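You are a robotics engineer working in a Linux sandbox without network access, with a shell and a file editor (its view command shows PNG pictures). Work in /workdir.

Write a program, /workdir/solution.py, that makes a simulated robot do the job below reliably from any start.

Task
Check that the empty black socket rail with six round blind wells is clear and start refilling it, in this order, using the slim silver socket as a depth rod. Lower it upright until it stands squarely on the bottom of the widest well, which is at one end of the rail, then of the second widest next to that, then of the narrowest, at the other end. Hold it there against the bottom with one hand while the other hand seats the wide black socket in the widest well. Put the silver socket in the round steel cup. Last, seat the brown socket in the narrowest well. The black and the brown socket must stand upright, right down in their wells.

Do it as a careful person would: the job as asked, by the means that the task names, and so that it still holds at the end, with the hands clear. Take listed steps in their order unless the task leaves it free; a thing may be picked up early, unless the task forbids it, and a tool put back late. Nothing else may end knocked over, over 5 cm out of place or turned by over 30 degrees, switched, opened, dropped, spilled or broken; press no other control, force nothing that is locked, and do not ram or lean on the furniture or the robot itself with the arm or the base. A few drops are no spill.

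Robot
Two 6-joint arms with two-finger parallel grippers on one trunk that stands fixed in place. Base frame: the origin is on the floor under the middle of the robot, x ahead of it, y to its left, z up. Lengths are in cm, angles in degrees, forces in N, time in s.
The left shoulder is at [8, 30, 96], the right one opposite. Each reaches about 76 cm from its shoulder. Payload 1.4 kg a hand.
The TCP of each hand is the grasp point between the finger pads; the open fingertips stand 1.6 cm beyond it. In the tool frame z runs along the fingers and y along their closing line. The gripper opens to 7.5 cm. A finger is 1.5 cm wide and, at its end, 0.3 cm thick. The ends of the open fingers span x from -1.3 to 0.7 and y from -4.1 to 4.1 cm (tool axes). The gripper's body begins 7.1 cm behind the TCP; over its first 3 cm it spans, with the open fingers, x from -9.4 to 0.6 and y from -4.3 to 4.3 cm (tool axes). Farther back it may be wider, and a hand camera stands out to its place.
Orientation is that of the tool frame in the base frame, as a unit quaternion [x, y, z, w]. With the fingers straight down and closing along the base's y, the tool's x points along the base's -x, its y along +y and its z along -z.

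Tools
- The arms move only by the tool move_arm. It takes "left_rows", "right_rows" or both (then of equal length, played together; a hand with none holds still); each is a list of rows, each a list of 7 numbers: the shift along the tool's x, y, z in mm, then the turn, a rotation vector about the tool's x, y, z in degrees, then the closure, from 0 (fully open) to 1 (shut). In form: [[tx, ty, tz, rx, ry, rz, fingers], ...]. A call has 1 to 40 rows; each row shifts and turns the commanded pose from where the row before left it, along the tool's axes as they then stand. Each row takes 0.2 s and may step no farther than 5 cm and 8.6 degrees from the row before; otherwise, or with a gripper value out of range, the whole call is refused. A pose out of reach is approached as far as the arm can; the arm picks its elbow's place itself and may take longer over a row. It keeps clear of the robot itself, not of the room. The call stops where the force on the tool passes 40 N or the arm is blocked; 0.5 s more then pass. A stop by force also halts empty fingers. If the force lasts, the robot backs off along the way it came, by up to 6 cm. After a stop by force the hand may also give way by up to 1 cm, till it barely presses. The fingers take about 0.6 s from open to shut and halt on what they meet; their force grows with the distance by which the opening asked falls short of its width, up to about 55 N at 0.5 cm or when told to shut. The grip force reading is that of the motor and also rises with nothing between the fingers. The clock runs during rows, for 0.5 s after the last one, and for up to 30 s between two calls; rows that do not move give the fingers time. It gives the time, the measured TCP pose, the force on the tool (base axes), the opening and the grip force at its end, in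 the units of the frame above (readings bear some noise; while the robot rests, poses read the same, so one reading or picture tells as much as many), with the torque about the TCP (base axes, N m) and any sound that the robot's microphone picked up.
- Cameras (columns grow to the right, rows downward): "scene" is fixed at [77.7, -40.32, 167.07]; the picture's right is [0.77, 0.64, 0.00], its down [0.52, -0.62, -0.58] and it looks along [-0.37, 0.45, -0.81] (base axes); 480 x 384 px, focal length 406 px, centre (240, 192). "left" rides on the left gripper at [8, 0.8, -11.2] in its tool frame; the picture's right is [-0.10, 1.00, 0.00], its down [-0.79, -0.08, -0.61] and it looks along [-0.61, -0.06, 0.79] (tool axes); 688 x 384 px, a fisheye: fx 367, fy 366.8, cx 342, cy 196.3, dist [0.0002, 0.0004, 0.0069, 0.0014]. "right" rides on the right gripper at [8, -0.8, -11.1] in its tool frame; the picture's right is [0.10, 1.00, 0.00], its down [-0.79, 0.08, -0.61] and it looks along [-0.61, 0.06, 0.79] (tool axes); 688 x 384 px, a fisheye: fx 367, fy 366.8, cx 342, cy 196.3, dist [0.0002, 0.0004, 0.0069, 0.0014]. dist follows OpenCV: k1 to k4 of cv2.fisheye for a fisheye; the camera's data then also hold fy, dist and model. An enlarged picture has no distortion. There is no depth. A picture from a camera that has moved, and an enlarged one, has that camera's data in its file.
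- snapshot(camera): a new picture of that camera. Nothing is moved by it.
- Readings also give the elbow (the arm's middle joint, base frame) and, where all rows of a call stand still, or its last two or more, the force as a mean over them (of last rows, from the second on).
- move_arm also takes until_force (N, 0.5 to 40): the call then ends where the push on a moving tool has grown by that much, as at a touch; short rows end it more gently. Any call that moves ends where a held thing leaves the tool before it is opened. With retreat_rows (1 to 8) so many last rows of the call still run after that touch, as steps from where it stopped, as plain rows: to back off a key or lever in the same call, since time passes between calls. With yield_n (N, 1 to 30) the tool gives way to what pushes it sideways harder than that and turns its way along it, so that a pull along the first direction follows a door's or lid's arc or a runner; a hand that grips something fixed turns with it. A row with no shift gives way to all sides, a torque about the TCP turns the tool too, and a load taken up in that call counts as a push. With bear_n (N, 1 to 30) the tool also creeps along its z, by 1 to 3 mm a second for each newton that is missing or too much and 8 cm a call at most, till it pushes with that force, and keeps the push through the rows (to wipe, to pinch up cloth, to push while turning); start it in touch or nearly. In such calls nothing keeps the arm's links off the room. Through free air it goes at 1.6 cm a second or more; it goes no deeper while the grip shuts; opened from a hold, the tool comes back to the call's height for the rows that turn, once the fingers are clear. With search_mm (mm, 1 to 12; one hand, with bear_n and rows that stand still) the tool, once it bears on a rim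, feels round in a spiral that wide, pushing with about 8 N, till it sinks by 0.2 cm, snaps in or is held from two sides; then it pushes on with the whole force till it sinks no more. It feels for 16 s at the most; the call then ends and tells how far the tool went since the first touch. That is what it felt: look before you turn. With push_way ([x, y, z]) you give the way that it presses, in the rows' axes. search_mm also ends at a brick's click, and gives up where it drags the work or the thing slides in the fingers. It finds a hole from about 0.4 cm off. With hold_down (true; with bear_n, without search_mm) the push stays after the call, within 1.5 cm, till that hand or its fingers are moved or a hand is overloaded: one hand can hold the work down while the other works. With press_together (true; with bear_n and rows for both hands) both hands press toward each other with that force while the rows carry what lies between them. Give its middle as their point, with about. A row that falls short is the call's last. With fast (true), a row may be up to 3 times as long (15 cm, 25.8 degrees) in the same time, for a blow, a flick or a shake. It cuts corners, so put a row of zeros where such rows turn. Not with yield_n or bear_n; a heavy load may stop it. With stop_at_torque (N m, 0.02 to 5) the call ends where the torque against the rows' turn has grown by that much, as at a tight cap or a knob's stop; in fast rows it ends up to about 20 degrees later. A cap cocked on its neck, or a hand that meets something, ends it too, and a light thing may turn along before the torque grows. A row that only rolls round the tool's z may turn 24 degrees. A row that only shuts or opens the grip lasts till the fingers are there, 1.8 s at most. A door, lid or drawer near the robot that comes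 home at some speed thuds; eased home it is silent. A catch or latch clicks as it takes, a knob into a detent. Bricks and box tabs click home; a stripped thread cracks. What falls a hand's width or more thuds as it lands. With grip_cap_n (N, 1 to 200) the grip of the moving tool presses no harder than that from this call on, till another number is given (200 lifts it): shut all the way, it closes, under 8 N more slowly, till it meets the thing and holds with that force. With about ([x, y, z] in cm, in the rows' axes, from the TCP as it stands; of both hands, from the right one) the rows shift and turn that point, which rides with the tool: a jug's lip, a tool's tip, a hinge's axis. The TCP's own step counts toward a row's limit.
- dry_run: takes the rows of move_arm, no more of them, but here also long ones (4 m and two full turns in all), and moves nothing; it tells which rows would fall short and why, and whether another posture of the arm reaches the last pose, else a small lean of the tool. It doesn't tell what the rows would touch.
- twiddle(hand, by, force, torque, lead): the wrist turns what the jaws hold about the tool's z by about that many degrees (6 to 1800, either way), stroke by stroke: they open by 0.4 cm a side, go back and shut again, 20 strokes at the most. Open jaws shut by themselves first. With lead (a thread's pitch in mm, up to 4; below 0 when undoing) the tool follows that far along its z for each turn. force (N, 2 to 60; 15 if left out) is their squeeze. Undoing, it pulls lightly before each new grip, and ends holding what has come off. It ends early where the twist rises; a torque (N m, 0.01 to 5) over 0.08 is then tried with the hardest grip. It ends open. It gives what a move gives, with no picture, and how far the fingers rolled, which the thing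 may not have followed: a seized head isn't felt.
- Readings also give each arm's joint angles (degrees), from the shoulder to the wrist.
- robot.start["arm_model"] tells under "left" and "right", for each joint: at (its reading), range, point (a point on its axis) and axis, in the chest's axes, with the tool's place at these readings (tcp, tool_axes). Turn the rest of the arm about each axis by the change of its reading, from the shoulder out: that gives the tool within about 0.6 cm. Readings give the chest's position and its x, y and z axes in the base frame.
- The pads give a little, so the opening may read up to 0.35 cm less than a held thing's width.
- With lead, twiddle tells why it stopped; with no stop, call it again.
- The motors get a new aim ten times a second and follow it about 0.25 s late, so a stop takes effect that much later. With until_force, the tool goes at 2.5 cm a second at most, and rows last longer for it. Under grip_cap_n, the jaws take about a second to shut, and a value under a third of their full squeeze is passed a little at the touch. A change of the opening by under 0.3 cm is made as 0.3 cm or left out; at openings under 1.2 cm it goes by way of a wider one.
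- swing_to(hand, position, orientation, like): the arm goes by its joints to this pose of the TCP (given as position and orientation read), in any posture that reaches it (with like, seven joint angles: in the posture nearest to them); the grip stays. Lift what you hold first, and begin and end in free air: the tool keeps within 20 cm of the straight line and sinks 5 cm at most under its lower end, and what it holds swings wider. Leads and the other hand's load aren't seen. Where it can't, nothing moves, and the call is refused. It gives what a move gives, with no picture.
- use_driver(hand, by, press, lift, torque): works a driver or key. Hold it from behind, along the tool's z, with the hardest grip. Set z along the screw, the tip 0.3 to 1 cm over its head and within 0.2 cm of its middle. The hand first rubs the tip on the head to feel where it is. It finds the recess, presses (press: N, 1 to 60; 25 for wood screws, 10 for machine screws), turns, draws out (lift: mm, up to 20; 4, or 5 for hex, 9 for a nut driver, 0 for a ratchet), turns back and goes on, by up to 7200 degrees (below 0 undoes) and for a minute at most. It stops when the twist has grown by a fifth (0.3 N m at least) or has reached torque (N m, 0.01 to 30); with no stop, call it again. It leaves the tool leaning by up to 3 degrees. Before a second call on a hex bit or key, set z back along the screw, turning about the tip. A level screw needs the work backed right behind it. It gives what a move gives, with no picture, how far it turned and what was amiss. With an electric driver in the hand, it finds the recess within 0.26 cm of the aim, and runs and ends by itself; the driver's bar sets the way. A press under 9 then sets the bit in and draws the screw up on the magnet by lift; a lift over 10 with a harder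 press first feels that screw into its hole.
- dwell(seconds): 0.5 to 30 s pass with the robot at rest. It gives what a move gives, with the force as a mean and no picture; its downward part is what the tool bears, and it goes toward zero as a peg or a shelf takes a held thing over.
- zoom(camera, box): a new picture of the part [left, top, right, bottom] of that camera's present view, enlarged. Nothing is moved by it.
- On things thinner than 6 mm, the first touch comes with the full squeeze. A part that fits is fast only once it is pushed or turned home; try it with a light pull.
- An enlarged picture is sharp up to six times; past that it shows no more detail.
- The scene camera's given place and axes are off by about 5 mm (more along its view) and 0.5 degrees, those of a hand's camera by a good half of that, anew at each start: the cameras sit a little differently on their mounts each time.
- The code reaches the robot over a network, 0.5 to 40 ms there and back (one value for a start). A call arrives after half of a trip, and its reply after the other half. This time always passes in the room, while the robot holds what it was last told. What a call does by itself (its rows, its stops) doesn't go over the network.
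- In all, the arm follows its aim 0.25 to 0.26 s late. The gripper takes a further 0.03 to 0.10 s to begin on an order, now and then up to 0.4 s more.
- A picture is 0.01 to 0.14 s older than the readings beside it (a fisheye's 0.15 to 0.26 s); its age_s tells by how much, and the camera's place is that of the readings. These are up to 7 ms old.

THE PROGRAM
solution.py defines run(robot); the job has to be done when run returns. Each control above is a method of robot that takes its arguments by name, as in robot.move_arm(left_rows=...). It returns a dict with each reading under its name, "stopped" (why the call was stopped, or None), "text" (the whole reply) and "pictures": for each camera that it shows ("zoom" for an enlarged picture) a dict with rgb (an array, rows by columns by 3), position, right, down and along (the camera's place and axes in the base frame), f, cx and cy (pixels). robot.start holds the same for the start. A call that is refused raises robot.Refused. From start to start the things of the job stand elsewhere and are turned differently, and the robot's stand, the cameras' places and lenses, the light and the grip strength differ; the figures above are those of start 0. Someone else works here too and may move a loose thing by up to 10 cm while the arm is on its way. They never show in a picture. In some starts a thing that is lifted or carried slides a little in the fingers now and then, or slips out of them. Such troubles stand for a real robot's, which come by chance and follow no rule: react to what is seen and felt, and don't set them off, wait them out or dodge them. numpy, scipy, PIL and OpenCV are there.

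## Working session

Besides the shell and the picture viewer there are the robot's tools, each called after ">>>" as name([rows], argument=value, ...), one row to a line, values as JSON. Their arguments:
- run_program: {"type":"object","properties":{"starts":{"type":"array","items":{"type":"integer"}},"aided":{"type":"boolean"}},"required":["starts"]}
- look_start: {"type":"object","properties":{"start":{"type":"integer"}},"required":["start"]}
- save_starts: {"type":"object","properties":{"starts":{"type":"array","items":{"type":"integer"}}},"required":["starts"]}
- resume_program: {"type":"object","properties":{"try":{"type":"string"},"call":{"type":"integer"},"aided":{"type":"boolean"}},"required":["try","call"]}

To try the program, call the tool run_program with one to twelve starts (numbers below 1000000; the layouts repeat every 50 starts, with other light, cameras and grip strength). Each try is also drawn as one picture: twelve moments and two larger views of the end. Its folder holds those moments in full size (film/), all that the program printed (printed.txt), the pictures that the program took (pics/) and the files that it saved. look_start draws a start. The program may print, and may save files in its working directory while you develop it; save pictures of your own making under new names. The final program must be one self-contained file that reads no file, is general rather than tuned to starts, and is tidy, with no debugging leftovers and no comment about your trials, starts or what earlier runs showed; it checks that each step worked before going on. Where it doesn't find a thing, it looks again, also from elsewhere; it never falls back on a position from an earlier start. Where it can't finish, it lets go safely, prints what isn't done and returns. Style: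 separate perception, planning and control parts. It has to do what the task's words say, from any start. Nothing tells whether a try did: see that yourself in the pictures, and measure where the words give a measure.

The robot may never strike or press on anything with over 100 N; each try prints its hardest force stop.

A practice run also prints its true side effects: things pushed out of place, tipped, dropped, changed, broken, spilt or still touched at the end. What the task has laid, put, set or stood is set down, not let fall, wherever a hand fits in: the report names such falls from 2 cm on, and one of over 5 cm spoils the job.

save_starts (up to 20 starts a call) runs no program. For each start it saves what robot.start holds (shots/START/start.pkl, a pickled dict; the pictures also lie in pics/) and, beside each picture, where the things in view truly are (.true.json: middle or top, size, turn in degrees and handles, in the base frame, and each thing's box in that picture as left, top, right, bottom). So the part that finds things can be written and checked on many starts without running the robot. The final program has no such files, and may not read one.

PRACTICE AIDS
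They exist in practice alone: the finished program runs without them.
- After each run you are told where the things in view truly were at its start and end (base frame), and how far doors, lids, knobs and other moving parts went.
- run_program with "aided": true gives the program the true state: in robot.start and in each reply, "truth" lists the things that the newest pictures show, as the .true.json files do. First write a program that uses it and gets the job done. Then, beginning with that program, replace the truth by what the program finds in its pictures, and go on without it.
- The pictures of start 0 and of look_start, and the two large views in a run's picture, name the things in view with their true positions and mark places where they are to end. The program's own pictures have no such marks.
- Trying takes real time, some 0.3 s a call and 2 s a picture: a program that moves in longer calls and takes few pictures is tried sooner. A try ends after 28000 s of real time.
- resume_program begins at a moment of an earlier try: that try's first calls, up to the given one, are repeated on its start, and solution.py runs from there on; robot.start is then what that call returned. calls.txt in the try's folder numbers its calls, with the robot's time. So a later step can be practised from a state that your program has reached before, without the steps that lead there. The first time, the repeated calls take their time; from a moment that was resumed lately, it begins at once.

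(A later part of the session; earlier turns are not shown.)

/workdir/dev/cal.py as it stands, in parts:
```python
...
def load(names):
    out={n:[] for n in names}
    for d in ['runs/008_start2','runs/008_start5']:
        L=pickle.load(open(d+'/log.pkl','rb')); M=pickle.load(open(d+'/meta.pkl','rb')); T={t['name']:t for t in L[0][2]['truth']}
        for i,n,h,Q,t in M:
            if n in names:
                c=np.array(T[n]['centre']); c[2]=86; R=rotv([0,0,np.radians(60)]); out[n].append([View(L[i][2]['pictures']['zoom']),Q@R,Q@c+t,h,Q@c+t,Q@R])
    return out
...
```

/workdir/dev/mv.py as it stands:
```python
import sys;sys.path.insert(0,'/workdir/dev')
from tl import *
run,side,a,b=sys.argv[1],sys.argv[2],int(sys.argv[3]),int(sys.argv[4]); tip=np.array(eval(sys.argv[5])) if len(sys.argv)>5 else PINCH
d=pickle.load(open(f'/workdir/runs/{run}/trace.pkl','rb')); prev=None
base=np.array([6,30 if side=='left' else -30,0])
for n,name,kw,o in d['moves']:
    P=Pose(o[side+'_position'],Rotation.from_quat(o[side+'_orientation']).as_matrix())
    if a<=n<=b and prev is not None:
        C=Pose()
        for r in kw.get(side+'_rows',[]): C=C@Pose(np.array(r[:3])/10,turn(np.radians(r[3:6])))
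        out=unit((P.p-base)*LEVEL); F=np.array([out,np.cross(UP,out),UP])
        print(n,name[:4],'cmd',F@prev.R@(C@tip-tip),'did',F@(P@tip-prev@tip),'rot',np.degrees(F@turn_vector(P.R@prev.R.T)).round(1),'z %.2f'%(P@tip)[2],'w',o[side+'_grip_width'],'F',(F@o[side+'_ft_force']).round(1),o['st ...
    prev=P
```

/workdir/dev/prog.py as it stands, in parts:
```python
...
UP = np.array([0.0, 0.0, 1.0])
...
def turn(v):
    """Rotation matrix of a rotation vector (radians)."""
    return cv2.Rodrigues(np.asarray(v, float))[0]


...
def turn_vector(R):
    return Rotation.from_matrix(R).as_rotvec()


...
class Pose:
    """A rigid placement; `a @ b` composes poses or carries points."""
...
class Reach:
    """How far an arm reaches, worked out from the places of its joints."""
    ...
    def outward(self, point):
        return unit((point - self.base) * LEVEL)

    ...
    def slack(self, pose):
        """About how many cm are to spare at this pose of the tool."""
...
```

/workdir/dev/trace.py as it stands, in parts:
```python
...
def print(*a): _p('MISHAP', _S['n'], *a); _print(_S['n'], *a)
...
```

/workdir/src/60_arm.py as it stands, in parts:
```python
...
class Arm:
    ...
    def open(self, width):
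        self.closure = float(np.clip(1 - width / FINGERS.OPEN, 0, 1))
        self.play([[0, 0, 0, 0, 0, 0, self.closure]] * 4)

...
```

```bash
cd /workdir && sed -i 's/,o\[.stopped.\] or ..)$/,"elb",o[side+"_joint angles"][3],o["stopped"] or "")/' dev/mv.py && python3 dev/mv.py 015_start2 left 194 262 2.3,0,3.8 | cut -c1-150; grep -E "^ *(19|2[0-6])[0-9] (grip|sight)" runs/015_start2/trace.txt | cut -c1-175
```

```text
196 move cmd [0. 0. 0.] did [-0.03  0.02 -0.04] rot [ 0.2  0.2 -0. ] z 85.20 w 3.05 F [-1.5 -0.3  0.4] elb 92.0 
197 move cmd [-0.03  0.    2.5 ] did [-0.29  0.    1.39] rot [0.  1.6 0. ] z 86.60 w 2.98 F [-1.7 -1.  -1. ] elb 88.2 
198 move cmd [ 0.24 -0.    0.78] did [-0.23  0.    0.1 ] rot [-0.   0.6 -0.1] z 86.69 w 2.98 F [ 1.1  0.2 -2.1] elb 87.8 
199 move cmd [ 0.44 -0.    0.7 ] did [ 0.41 -0.02  0.72] rot [ 0.  -0.7  0. ] z 87.42 w 2.98 F [-2.   0.4 -2.7] elb 86.4 
202 move cmd [0.11 0.   3.5 ] did [-0.04 -0.05  3.07] rot [-0.1  0.6 -0.1] z 90.48 w 2.98 F [-0.2 -0.2 -3.2] elb 79.9 
203 move cmd [-1.4   0.04  3.11] did [-1.38  0.06  3.31] rot [ 0.1 -0.7  0.1] z 93.80 w 2.98 F [ 1.   0.4 -2.1] elb 78.9 
204 move cmd [  9.85 -10.75  -0.52] did [ 10.03 -10.21   0.96] rot [  0.1  -1.7 -11.8] z 94.76 w 2.98 F [-13.9   1.   -5.8] elb 34.4 
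205 move cmd [-0.14 -0.51 -1.21] did [-0.2  -0.42 -1.39] rot [-0.1  1.9 -0.4] z 93.37 w 2.98 F [-9.6  0.1 -4.9] elb 33.2 
208 move cmd [ 1.85 -0.04 -2.2 ] did [ 1.93 -0.15 -2.11] rot [-0.  -0.6 -0.3] z 91.26 w 2.95 F [-9.3 -0.2 -3.3] elb 26.0 
211 move cmd [ 0.52  0.11 -1.27] did [ 0.58 -0.06 -1.24] rot [-0.4  0.4 -0.2] z 90.02 w 2.95 F [-5.3 -0.1 -1.8] elb 20.9 
212 move cmd [-0.04  0.14  0.  ] did [0.03 0.07 0.21] rot [ 0.1 -0.1  0. ] z 90.23 w 2.95 F [1.2 0.7 0.3] elb 17.3 
213 move cmd [-0.06  0.08 -0.16] did [-0.16  0.05 -0.58] rot [-0.1  0.8  0.1] z 89.64 w 2.95 F [ 0.5 -0.  -1.1] elb 16.8 
214 move cmd [0.07 0.04 0.25] did [-0.01  0.06 -0.15] rot [-0.  0.  0.] z 89.49 w 2.95 F [ 0.3 -0.5 -1.8] elb 16.8 
215 move cmd [ 0.09 -0.02  0.35] did [ 0.12 -0.   -0.07] rot [ 0. -0. -0.] z 89.42 w 2.95 F [ 1.9 -1.  -1.7] elb 14.0 
216 move cmd [-0.01 -0.01  0.4 ] did [-0.01 -0.   -0.01] rot [0. 0. 0.] z 89.41 w 2.95 F [ 1.8 -1.  -2.6] elb 14.2 
219 move cmd [0.33 0.2  0.59] did [-0.03  0.03 -0.01] rot [-0.   0.   0.1] z 89.40 w 2.95 F [-0.3  0.3 -2.8] elb 13.6 
220 move cmd [0.36 0.18 0.59] did [-0.07 -0.04  0.35] rot [ 0.1 -0.1 -0.1] z 89.75 w 2.95 F [ 1.8 -0.1 -3.9] elb 14.8 
221 move cmd [0.41 0.22 0.35] did [-0.1   0.08 -0.24] rot [-0.1  0.4  0.1] z 89.51 w 2.95 F [ 0.3 -0.9 -3.2] elb 14.8 
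222 move cmd [0.51 0.15 0.51] did [-0.14  0.02  0.11] rot [0.1 0.3 0. ] z 89.62 w 2.95 F [ 1.3 -0.3 -3.1] elb 14.0 
223 move cmd [0.63 0.13 0.42] did [0.61 0.13 0.11] rot [-0.4 -1.3 -0. ] z 89.73 w 2.95 F [ 0.7 -0.4 -2.7] elb 14.1 
224 move cmd [0.11 0.03 0.37] did [0.   0.   0.03] rot [0. 0. 0.] z 89.76 w 2.95 F [ 1.4 -0.5 -3. ] elb 14.1 
227 move cmd [0.04 0.08 0.31] did [0.02 0.05 0.38] rot [ 0.1 -0.4  0. ] z 90.14 w 2.95 F [ 0.4 -0.2 -2.3] elb 14.9 
228 move cmd [-0.    0.04  0.  ] did [0.   0.03 0.02] rot [0. 0. 0.] z 90.16 w 2.95 F [ 1.1  0.1 -2. ] elb 14.4 
231 move cmd [-0.04  0.04 -0.35] did [0.16 0.04 1.12] rot [ 0.1 -1.3  0.2] z 91.28 w 2.95 F [-4.8  0.1 -0.4] elb 16.9 
232 move cmd [ 0.05 -0.04  1.47] did [0.07 0.01 0.52] rot [-0.1 -0.5  0.1] z 91.80 w 2.95 F [-3.  -0.4 -0.6] elb 15.9 
233 move cmd [-0.27  0.   -1.6 ] did [ 0.5  -0.02  0.12] rot [ 0.1 -1.1 -0.1] z 91.92 w 2.95 F [-8.3 -0.2  0.5] elb 19.5 
234 move cmd [-0.68  0.02 -1.75] did [-0.83  0.02 -1.78] rot [0.1 3.  0. ] z 90.14 w 2.95 F [-8.9 -0.2 -2.2] elb 20.1 
235 move cmd [0.07 0.01 0.  ] did [ 0.1 -0.   0.3] rot [-0.  -0.5 -0. ] z 90.44 w 2.95 F [-3.1 -0.1  0.1] elb 19.9 
238 move cmd [ 0.2  -0.03 -0.18] did [-0.5   0.12 -2.72] rot [0.4 2.3 0.4] z 87.72 w 2.95 F [15.1  0.   1.8] elb 29.2 
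239 move cmd [ 0.74 -0.15  2.44] did [ 0.94 -0.05  2.67] rot [-0.2 -4.7 -0.3] z 90.39 w 2.95 F [11.8  0.8  1.5] elb 34.9 
240 move cmd [-0.19 -0.09 -0.16] did [-0.12 -0.01 -0.16] rot [-0.1  0.4 -0. ] z 90.23 w 2.95 F [ 6.3 -0.2  0.1] elb 35.3 
241 move cmd [-0.09 -0.08 -0.  ] did [-0.21 -0.1   0.12] rot [-0.   0.3 -0.1] z 90.34 w 2.95 F [ 8.5 -0.7  1.4] elb 36.1 
242 move cmd [ 0.09  0.01 -0.12] did [0.12 0.01 0.84] rot [ 0.  -0.7 -0. ] z 91.18 w 2.95 F [-4.8  1.  -2.1] elb 34.8 
243 move cmd [ 0.01 -0.   -0.71] did [ 0.2   0.01 -0.15] rot [-0.1  0.1  0.1] z 91.03 w 2.95 F [-9.  -0.3 -2.9] elb 32.5 
246 move cmd [-0.58 -0.2  -1.12] did [-0.77 -0.2  -2.21] rot [-0.5  2.8 -0.4] z 88.82 w 2.95 F [ 7.7 -0.6  0.9] elb 34.7 
247 move cmd [ 0.1  -0.01  0.79] did [ 0.03 -0.03  0.42] rot [-0.1 -0.9 -0.1] z 89.24 w 2.95 F [13.7 -0.4  0.3] elb 37.3 
248 move cmd [0.08 0.02 0.49] did [0.5  0.02 1.86] rot [-0. -2.  0.] z 91.09 w 2.95 F [3.  0.2 0.9] elb 34.5 
249 move cmd [-0.36  0.   -1.16] did [-0.7  -0.05 -2.34] rot [ 0.1  2.4 -0.2] z 88.75 w 2.95 F [ 7.3  0.2 -0.2] elb 38.7 
250 move cmd [0.28 0.06 1.19] did [0.22 0.04 1.12] rot [-0.1 -1.1  0.1] z 89.87 w 2.95 F [-2.6 -0.2 -4.3] elb 37.5 
251 move cmd [0.06 0.01 0.  ] did [0.   0.03 0.02] rot [0. 0. 0.] z 89.89 w 2.95 F [-2.6  0.1 -3.2] elb 37.5 
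254 move cmd [-0.11  0.09 -0.35] did [-0.14  0.07 -0.51] rot [0.  0.3 0.1] z 89.38 w 2.95 F [ 9.1  0.2 -0.1] elb 39.7 
255 move cmd [-0.    0.04 -0.35] did [ 0.03 -0.01 -0.27] rot [-0.1 -0.7 -0.2] z 89.10 w 2.95 F [ 8.8 -0.5 -0.3] elb 44.0 
256 move cmd [-0.02  0.04 -0.35] did [-0.02  0.01 -0.59] rot [0.  0.2 0.2] z 88.51 w 2.95 F [ 8.9 -0.8 -0.1] elb 45.4 
257 move cmd [-0.    0.03 -0.35] did [ 0.05 -0.02 -0.36] rot [-0.2 -0.2  0.2] z 88.15 w 2.95 F [ 8.5 -0.6  0. ] elb 46.5 
258 move cmd [-0.04  0.05 -0.35] did [ 0.    0.02 -0.02] rot [0.1 0.  0. ] z 88.13 w 2.95 F [3.3 0.1 0. ] elb 46.6 
259 move cmd [-0.04  0.03 -0.35] did [-0.02  0.02 -0.42] rot [-0.   0.1  0. ] z 87.71 w 2.95 F [6.7 0.7 0.1] elb 47.5 
260 move cmd [-0.03  0.02 -0.35] did [-0.05  0.01 -0.37] rot [-0.  -0.1  0.1] z 87.34 w 2.95 F [ 5.3  0.2 -1. ] elb 49.5 
261 move cmd [ 0.02  0.01 -0.35] did [ 0.08  0.04 -0.01] rot [-0.1 -0.2 -0. ] z 87.34 w 2.95 F [-1.3 -1.1 -2.4] elb 49.6 
262 move cmd [-0.21 -0.01 -0.35] did [ 0.02 -0.01 -0.02] rot [-0.  -0.1  0.1] z 87.32 w 2.95 F [ 0.9 -0.4  0. ] elb 49.9 
  191 sight l black  sc 0.67 sh 1.00 ppc  97 tipz 88.81 d [ 0.02 -0.06  0.02] [-0.   0.1 -0.2] err [ 0.11  1.4  -0.54] [0.  2.7 1. ] 
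  194 sight l black  sc 0.66 sh 1.00 ppc 104 tipz 88.05 d [-0.03 -0.03 -0.03] [ 0.1 -0.1  0. ] err [ 0.09  1.36 -0.57] [-0.1  2.6  1. ] 
  195 sight l black  sc 0.66 sh 1.00 ppc 116 tipz 88.05 d [ 0.01  0.   -0.  ] [ 0.  -0.  -0.4] err [ 0.09  1.37 -0.57] [0.1 2.6 1.3] 
  200 grip  l black  sc 0.36/0.73 mer 0.26/0.65 sh 0.77 w 2.98 foot [2.24 0.02 3.8 ] d [1.11 0.02 0.87] 1.3 lean 0.2 true 0 est-true [-0.2   0.29  0.08]
  206 grip  l black  sc 0.80/0.80 mer 0.79/0.79 sh 0.99 w 2.98 foot [2.24 0.01 3.8 ] d [ 0. -0.  0.] 0.1 lean 0.3 true 0 est-true [ 0.31 -0.05  0.22]
  207 sight l socket sc 0.81 sh 0.69 ppc  31 tipz 92.61 d [-0.25  0.06 -0.21] [0.4 0.1 0.1] err [ 0.12  1.38 -0.77] [-0.2  2.8  1.4] 
  209 grip  l black  sc 0.80/0.81 mer 0.61/0.80 sh 0.99 w 2.95 foot [2.3  0.   3.88] d [ 0.06 -0.01  0.08] 0.6 lean 0.8 true 1 est-true [ 0.31 -0.    0.1 ]
  210 sight l socket sc 0.86 sh 0.53 ppc  46 tipz 90.30 d [-0.22  0.09 -0.11] [-0.   0.1 -0. ] err [-0.09  1.47 -0.88] [-0.1  2.9  1.4] 
  217 grip  l black  sc 0.68/0.68 mer 0.67/0.68 sh 0.99 w 2.95 foot [2.3  0.01 3.88] d [-0.    0.   -0.01] 0.1 lean 0.7 true 0 est-true [0.4  0.16 0.26]
  218 sight l socket sc 0.89 sh 0.52 ppc  43 tipz 88.19 d [-0.44 -0.12 -0.27] [-0.   0.1 -0.2] err [-0.54  1.35 -1.15] [-0.   3.   1.5] 
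  225 grip  l black  sc 0.71/0.71 mer 0.71/0.71 sh 0.99 w 2.95 foot [2.31 0.01 3.86] d [ 0.01  0.   -0.01] 0.1 lean 0.4 true 0 est-true [-0.12  0.01 -0.08]
  226 sight l socket sc 0.86 sh 0.53 ppc  45 tipz 88.58 d [ 0.07 -0.09  0.07] [ 0.  -0.1  0. ] err [-0.47  1.25 -1.11] [-0.1  3.   1.5] 
  229 grip  l black  sc 0.77/0.77 mer 0.76/0.76 sh 0.99 w 2.95 foot [2.31 0.01 3.86] d [ 0.    0.   -0.01] 0.1 lean 0.4 true 1 est-true [-0.01  0.02 -0.02]
  230 sight l socket sc 0.87 sh 0.52 ppc  47 tipz 88.98 d [ 0.01 -0.04 -0.  ] [-0.1 -0.  -0. ] err [-0.45  1.21 -1.12] [0.  2.9 1.5] 
  236 grip  l black  sc 0.64/0.80 mer 0.61/0.79 sh 0.99 w 2.95 foot [2.39 0.02 3.78] d [ 0.08  0.01 -0.08] 2.1 lean 1.3 true 1 est-true [ 0.2  -0.11 -0.03]
  237 sight l socket sc 0.88 sh 0.55 ppc  42 tipz 89.33 d [-0.15  0.1   0.06] [-0.   0.  -0.1] err [-0.59  1.31 -1.06] [0.1 2.9 1.5] 
  244 grip  l black  sc 0.84/0.84 mer 0.82/0.83 sh 0.99 w 2.95 foot [2.38 0.04 3.78] d [-0.01  0.02 -0.01] 0.3 lean 1.2 true 2 est-true [-0.33 -0.18 -0.22]
  245 sight l socket sc 0.82 sh 0.57 ppc  43 tipz 90.11 d [0.43 0.03 0.23] [ 0.  -0.1  0.7] err [-0.12  1.33 -0.87] [-0.3  2.9  1. ] 
  252 grip  l black  sc 0.76/0.76 mer 0.75/0.75 sh 0.99 w 2.95 foot [2.39 0.04 3.77] d [ 0.  0. -0.] 0.0 lean 0.2 true 0 est-true [-0.24  0.21  0.08]
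  253 sight l socket sc 0.87 sh 0.56 ppc  41 tipz 88.93 d [ 0.19 -0.2  -0.05] [ 0.2  0.1 -0.5] err [ 0.06  1.13 -0.91] [-0.1  3.1  1.5] 
  267 sight l socket sc 0.83 sh 0.54 ppc  42 tipz 94.01 d [0.   0.   0.11] [-0.2 -0.2 -0. ] err [ 0.07  1.13 -0.81] [-0.   2.8  1.4] 
```

```bash
cd /workdir && cat > dev/mv2.py <<'E'
import sys;sys.path.insert(0,'/workdir/dev')
from tl import *
run,side,a,b=sys.argv[1],sys.argv[2],int(sys.argv[3]),int(sys.argv[4])
d=pickle.load(open(f'/workdir/runs/{run}/trace.pkl','rb')); st=pickle.load(open(f'/workdir/shots/{int(run.split("start")[1])%50}/start.pkl','rb')); Rc=Reach(st,side)
C=Pose(st[side+'_position'],Rotation.from_quat(st[side+'_orientation']).as_matrix()); t=0
for n,name,kw,o in d['moves']:
    P=Pose(o[side+'_position'],Rotation.from_quat(o[side+'_orientation']).as_matrix()); rows=kw.get(side+'_rows',[])
    for r in rows: C=C@Pose(np.array(r[:3])/10,turn(np.radians(r[3:6])))
    if a<=n<=b and rows:
        out=Rc.outward(P.p); F=np.array([out,np.cross(UP,out),UP])
        print(n,'dt %.1f/%.1f'%(o['time']-t,.2*len(rows)+.5),'cmd-read',F@(C.p-P.p),np.degrees(F@turn_vector(C.R@P.R.T)).round(1),'slack %.1f %.1f'%(Rc.slack(C),Rc.slack(P)),np.array(o[side+'_joint angles'])[[1,3,4]])
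    t=o['time']
E
python3 dev/mv2.py 015_start2 left 196 262
```

```text
196 dt 1.9/1.3 cmd-read [-0.04  0.03 -0.59] [ 0.1  0.7 -0.1] slack 11.5 11.6 [29.  92.  23.1]
197 dt 1.9/1.3 cmd-read [0.13 0.02 0.51] [ 0.1 -0.8 -0.1] slack 10.5 10.5 [28.9 88.2 28.4]
198 dt 1.1/1.1 cmd-read [0.5  0.02 1.19] [ 0.1 -1.9 -0. ] slack 10.2 10.3 [28.8 87.8 29.4]
199 dt 1.2/1.1 cmd-read [0.51 0.04 1.18] [ 0.  -1.8  0. ] slack 9.8 10.0 [28.8 86.4 30.3]
202 dt 1.6/1.3 cmd-read [0.51 0.08 1.61] [ 0.1 -2.4  0.2] slack 8.1 8.3 [28.3 79.9 37.8]
203 dt 1.4/1.3 cmd-read [0.36 0.05 1.35] [ 0.1 -2.3  0.1] slack 8.0 8.1 [24.  78.9 42.4]
204 dt 2.1/2.1 cmd-read [ 0.33 -0.34  0.14] [ 0.1 -0.6 -0.3] slack 0.7 0.8 [50.3 34.4 59. ]
205 dt 1.2/1.1 cmd-read [ 0.39 -0.44  0.32] [ 0.1 -0.8 -0.4] slack 0.6 0.7 [52.2 33.2 60.1]
208 dt 1.9/1.3 cmd-read [ 0.35 -0.32  0.25] [-0.1 -0.7 -0.4] slack 0.2 0.3 [58.8 26.  60.1]
211 dt 1.7/1.1 cmd-read [ 0.32 -0.16  0.23] [-0.2 -0.5 -0.1] slack -0.1 0.1 [62.8 20.9 61.5]
212 dt 1.2/1.1 cmd-read [ 0.26 -0.08  0.02] [-0.3 -0.4 -0. ] slack -0.1 -0.0 [64.4 17.3 63.5]
213 dt 1.1/1.1 cmd-read [ 0.3  -0.05  0.44] [-0.3 -1.2 -0.1] slack 0.0 -0.0 [65.2 16.8 64. ]
214 dt 1.2/1.1 cmd-read [ 0.36 -0.07  0.84] [-0.3 -1.4 -0. ] slack -0.1 0.0 [65.3 16.8 64. ]
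215 dt 1.4/1.1 cmd-read [ 0.31 -0.08  1.26] [-0.3 -1.5  0. ] slack -0.2 -0.1 [66.8 14.  65.2]
216 dt 0.7/1.1 cmd-read [ 0.28 -0.09  1.67] [-0.3 -1.7  0. ] slack -0.3 -0.0 [66.7 14.2 65.1]
219 dt 1.3/1.1 cmd-read [0.61 0.09 2.28] [-0.3 -2.   0. ] slack -0.7 -0.0 [67.  13.6 65.5]
220 dt 0.7/1.1 cmd-read [1.01 0.32 2.53] [-0.4 -2.1  0.2] slack -1.1 -0.0 [66.  14.8 65.1]
221 dt 0.8/1.1 cmd-read [1.47 0.46 3.13] [-0.3 -2.6  0.2] slack -1.5 -0.0 [66.2 14.8 65.2]
222 dt 0.7/1.1 cmd-read [2.05 0.6  3.55] [-0.3 -3.2  0.2] slack -2.1 -0.1 [66.5 14.  66. ]
223 dt 1.2/1.1 cmd-read [2.05 0.57 3.89] [ 0.  -3.2  0.5] slack -2.1 -0.0 [66.5 14.1 64.6]
224 dt 0.7/1.1 cmd-read [2.13 0.6  4.24] [ 0.1 -3.2  0.5] slack -2.4 -0.0 [66.5 14.1 64.6]
227 dt 1.7/1.1 cmd-read [2.15 0.63 4.17] [ 0.2 -2.9  0.6] slack -2.5 -0.0 [65.8 14.9 64.2]
228 dt 1.1/1.1 cmd-read [2.16 0.63 4.15] [ 0.2 -2.8  0.6] slack -2.6 -0.0 [66.  14.4 64.5]
231 dt 1.7/1.1 cmd-read [2.1  0.62 2.69] [ 0.3 -1.2  0.6] slack -2.5 0.0 [63.6 16.9 63. ]
232 dt 0.8/1.1 cmd-read [2.08 0.58 3.64] [ 0.2 -0.9  0.4] slack -3.1 -0.0 [63.6 15.9 63.5]
233 dt 1.1/1.1 cmd-read [1.58 0.59 1.94] [0.4 2.3 0.4] slack -3.2 0.0 [62.  19.5 60.4]
234 dt 0.8/1.1 cmd-read [1.69 0.59 1.99] [0.6 2.6 0.4] slack -3.4 0.0 [63.1 20.1 61.7]
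235 dt 1.1/1.1 cmd-read [1.7  0.6  1.69] [0.7 3.2 0.5] slack -3.5 0.1 [63.  19.9 61.6]
238 dt 1.7/1.1 cmd-read [2.11 0.47 4.21] [ 0.3 -0.4  0.2] slack -3.0 0.4 [61.1 29.2 56.5]
239 dt 1.1/1.1 cmd-read [1.97 0.38 3.99] [0.1 0.7 0.3] slack -2.9 0.9 [55.9 34.9 51.4]
240 dt 1.2/1.1 cmd-read [1.9 0.3 4. ] [0.1 0.7 0.3] slack -2.8 0.9 [55.8 35.3 51.2]
241 dt 1.1/1.1 cmd-read [2.02 0.33 3.88] [0.1 0.7 0.4] slack -2.9 0.9 [55.2 36.1 51.2]
242 dt 1.2/1.1 cmd-read [2.06 0.33 2.93] [0.  1.6 0.5] slack -3.0 0.8 [55.  34.8 52.1]
243 dt 1.1/1.1 cmd-read [1.94 0.32 2.38] [-0.1  2.7  0.5] slack -3.3 0.7 [56.4 32.5 53.1]
246 dt 1.8/1.1 cmd-read [1.95 0.32 3.48] [-0.   1.1  0.3] slack -2.8 0.8 [57.3 34.7 52.8]
247 dt 1.1/1.1 cmd-read [1.98 0.33 3.85] [0.1 0.3 0.2] slack -2.5 1.1 [55.6 37.3 51. ]
248 dt 1.2/1.1 cmd-read [1.69 0.33 2.5 ] [0.1 2.1 0.1] slack -2.6 0.8 [55.3 34.5 52.3]
249 dt 1.2/1.1 cmd-read [1.89 0.39 3.68] [0.1 0.8 0.1] slack -2.4 1.2 [55.3 38.7 50.4]
250 dt 1.1/1.1 cmd-read [1.96 0.4  3.75] [0.2 0.7 0.1] slack -2.5 1.1 [54.8 37.5 51. ]
251 dt 1.1/1.1 cmd-read [2.02 0.38 3.73] [0.2 0.6 0.1] slack -2.6 1.1 [54.8 37.5 51.1]
254 dt 1.8/1.1 cmd-read [2.01 0.4  3.89] [0.2 0.2 0.2] slack -2.2 1.3 [54.2 39.7 49.7]
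255 dt 1.1/1.1 cmd-read [2.01 0.44 3.82] [0.2 0.6 0.6] slack -1.9 1.8 [52.4 44.  46.4]
256 dt 1.1/1.1 cmd-read [2.01 0.48 4.06] [0.1 0.5 0.7] slack -1.8 1.9 [52.4 45.4 45.3]
257 dt 1.2/1.1 cmd-read [1.97 0.53 4.07] [0.2 0.7 0.7] slack -1.6 2.1 [52.2 46.5 44.2]
258 dt 1.1/1.1 cmd-read [1.92 0.56 3.74] [0.1 0.7 0.8] slack -1.5 2.1 [52.2 46.6 44.1]
259 dt 1.2/1.1 cmd-read [1.88 0.58 3.81] [0.1 0.7 0.8] slack -1.3 2.2 [52.2 47.5 43.3]
260 dt 1.1/1.1 cmd-read [1.92 0.58 3.83] [0.1 0.8 0.8] slack -1.1 2.5 [51.6 49.5 41.7]
261 dt 1.2/1.1 cmd-read [1.87 0.55 3.49] [0.2 1.1 0.9] slack -1.0 2.5 [51.6 49.6 41.4]
262 dt 1.1/1.1 cmd-read [1.69 0.55 3.16] [0.2 1.7 0.8] slack -1.0 2.5 [51.5 49.9 41.2]
```

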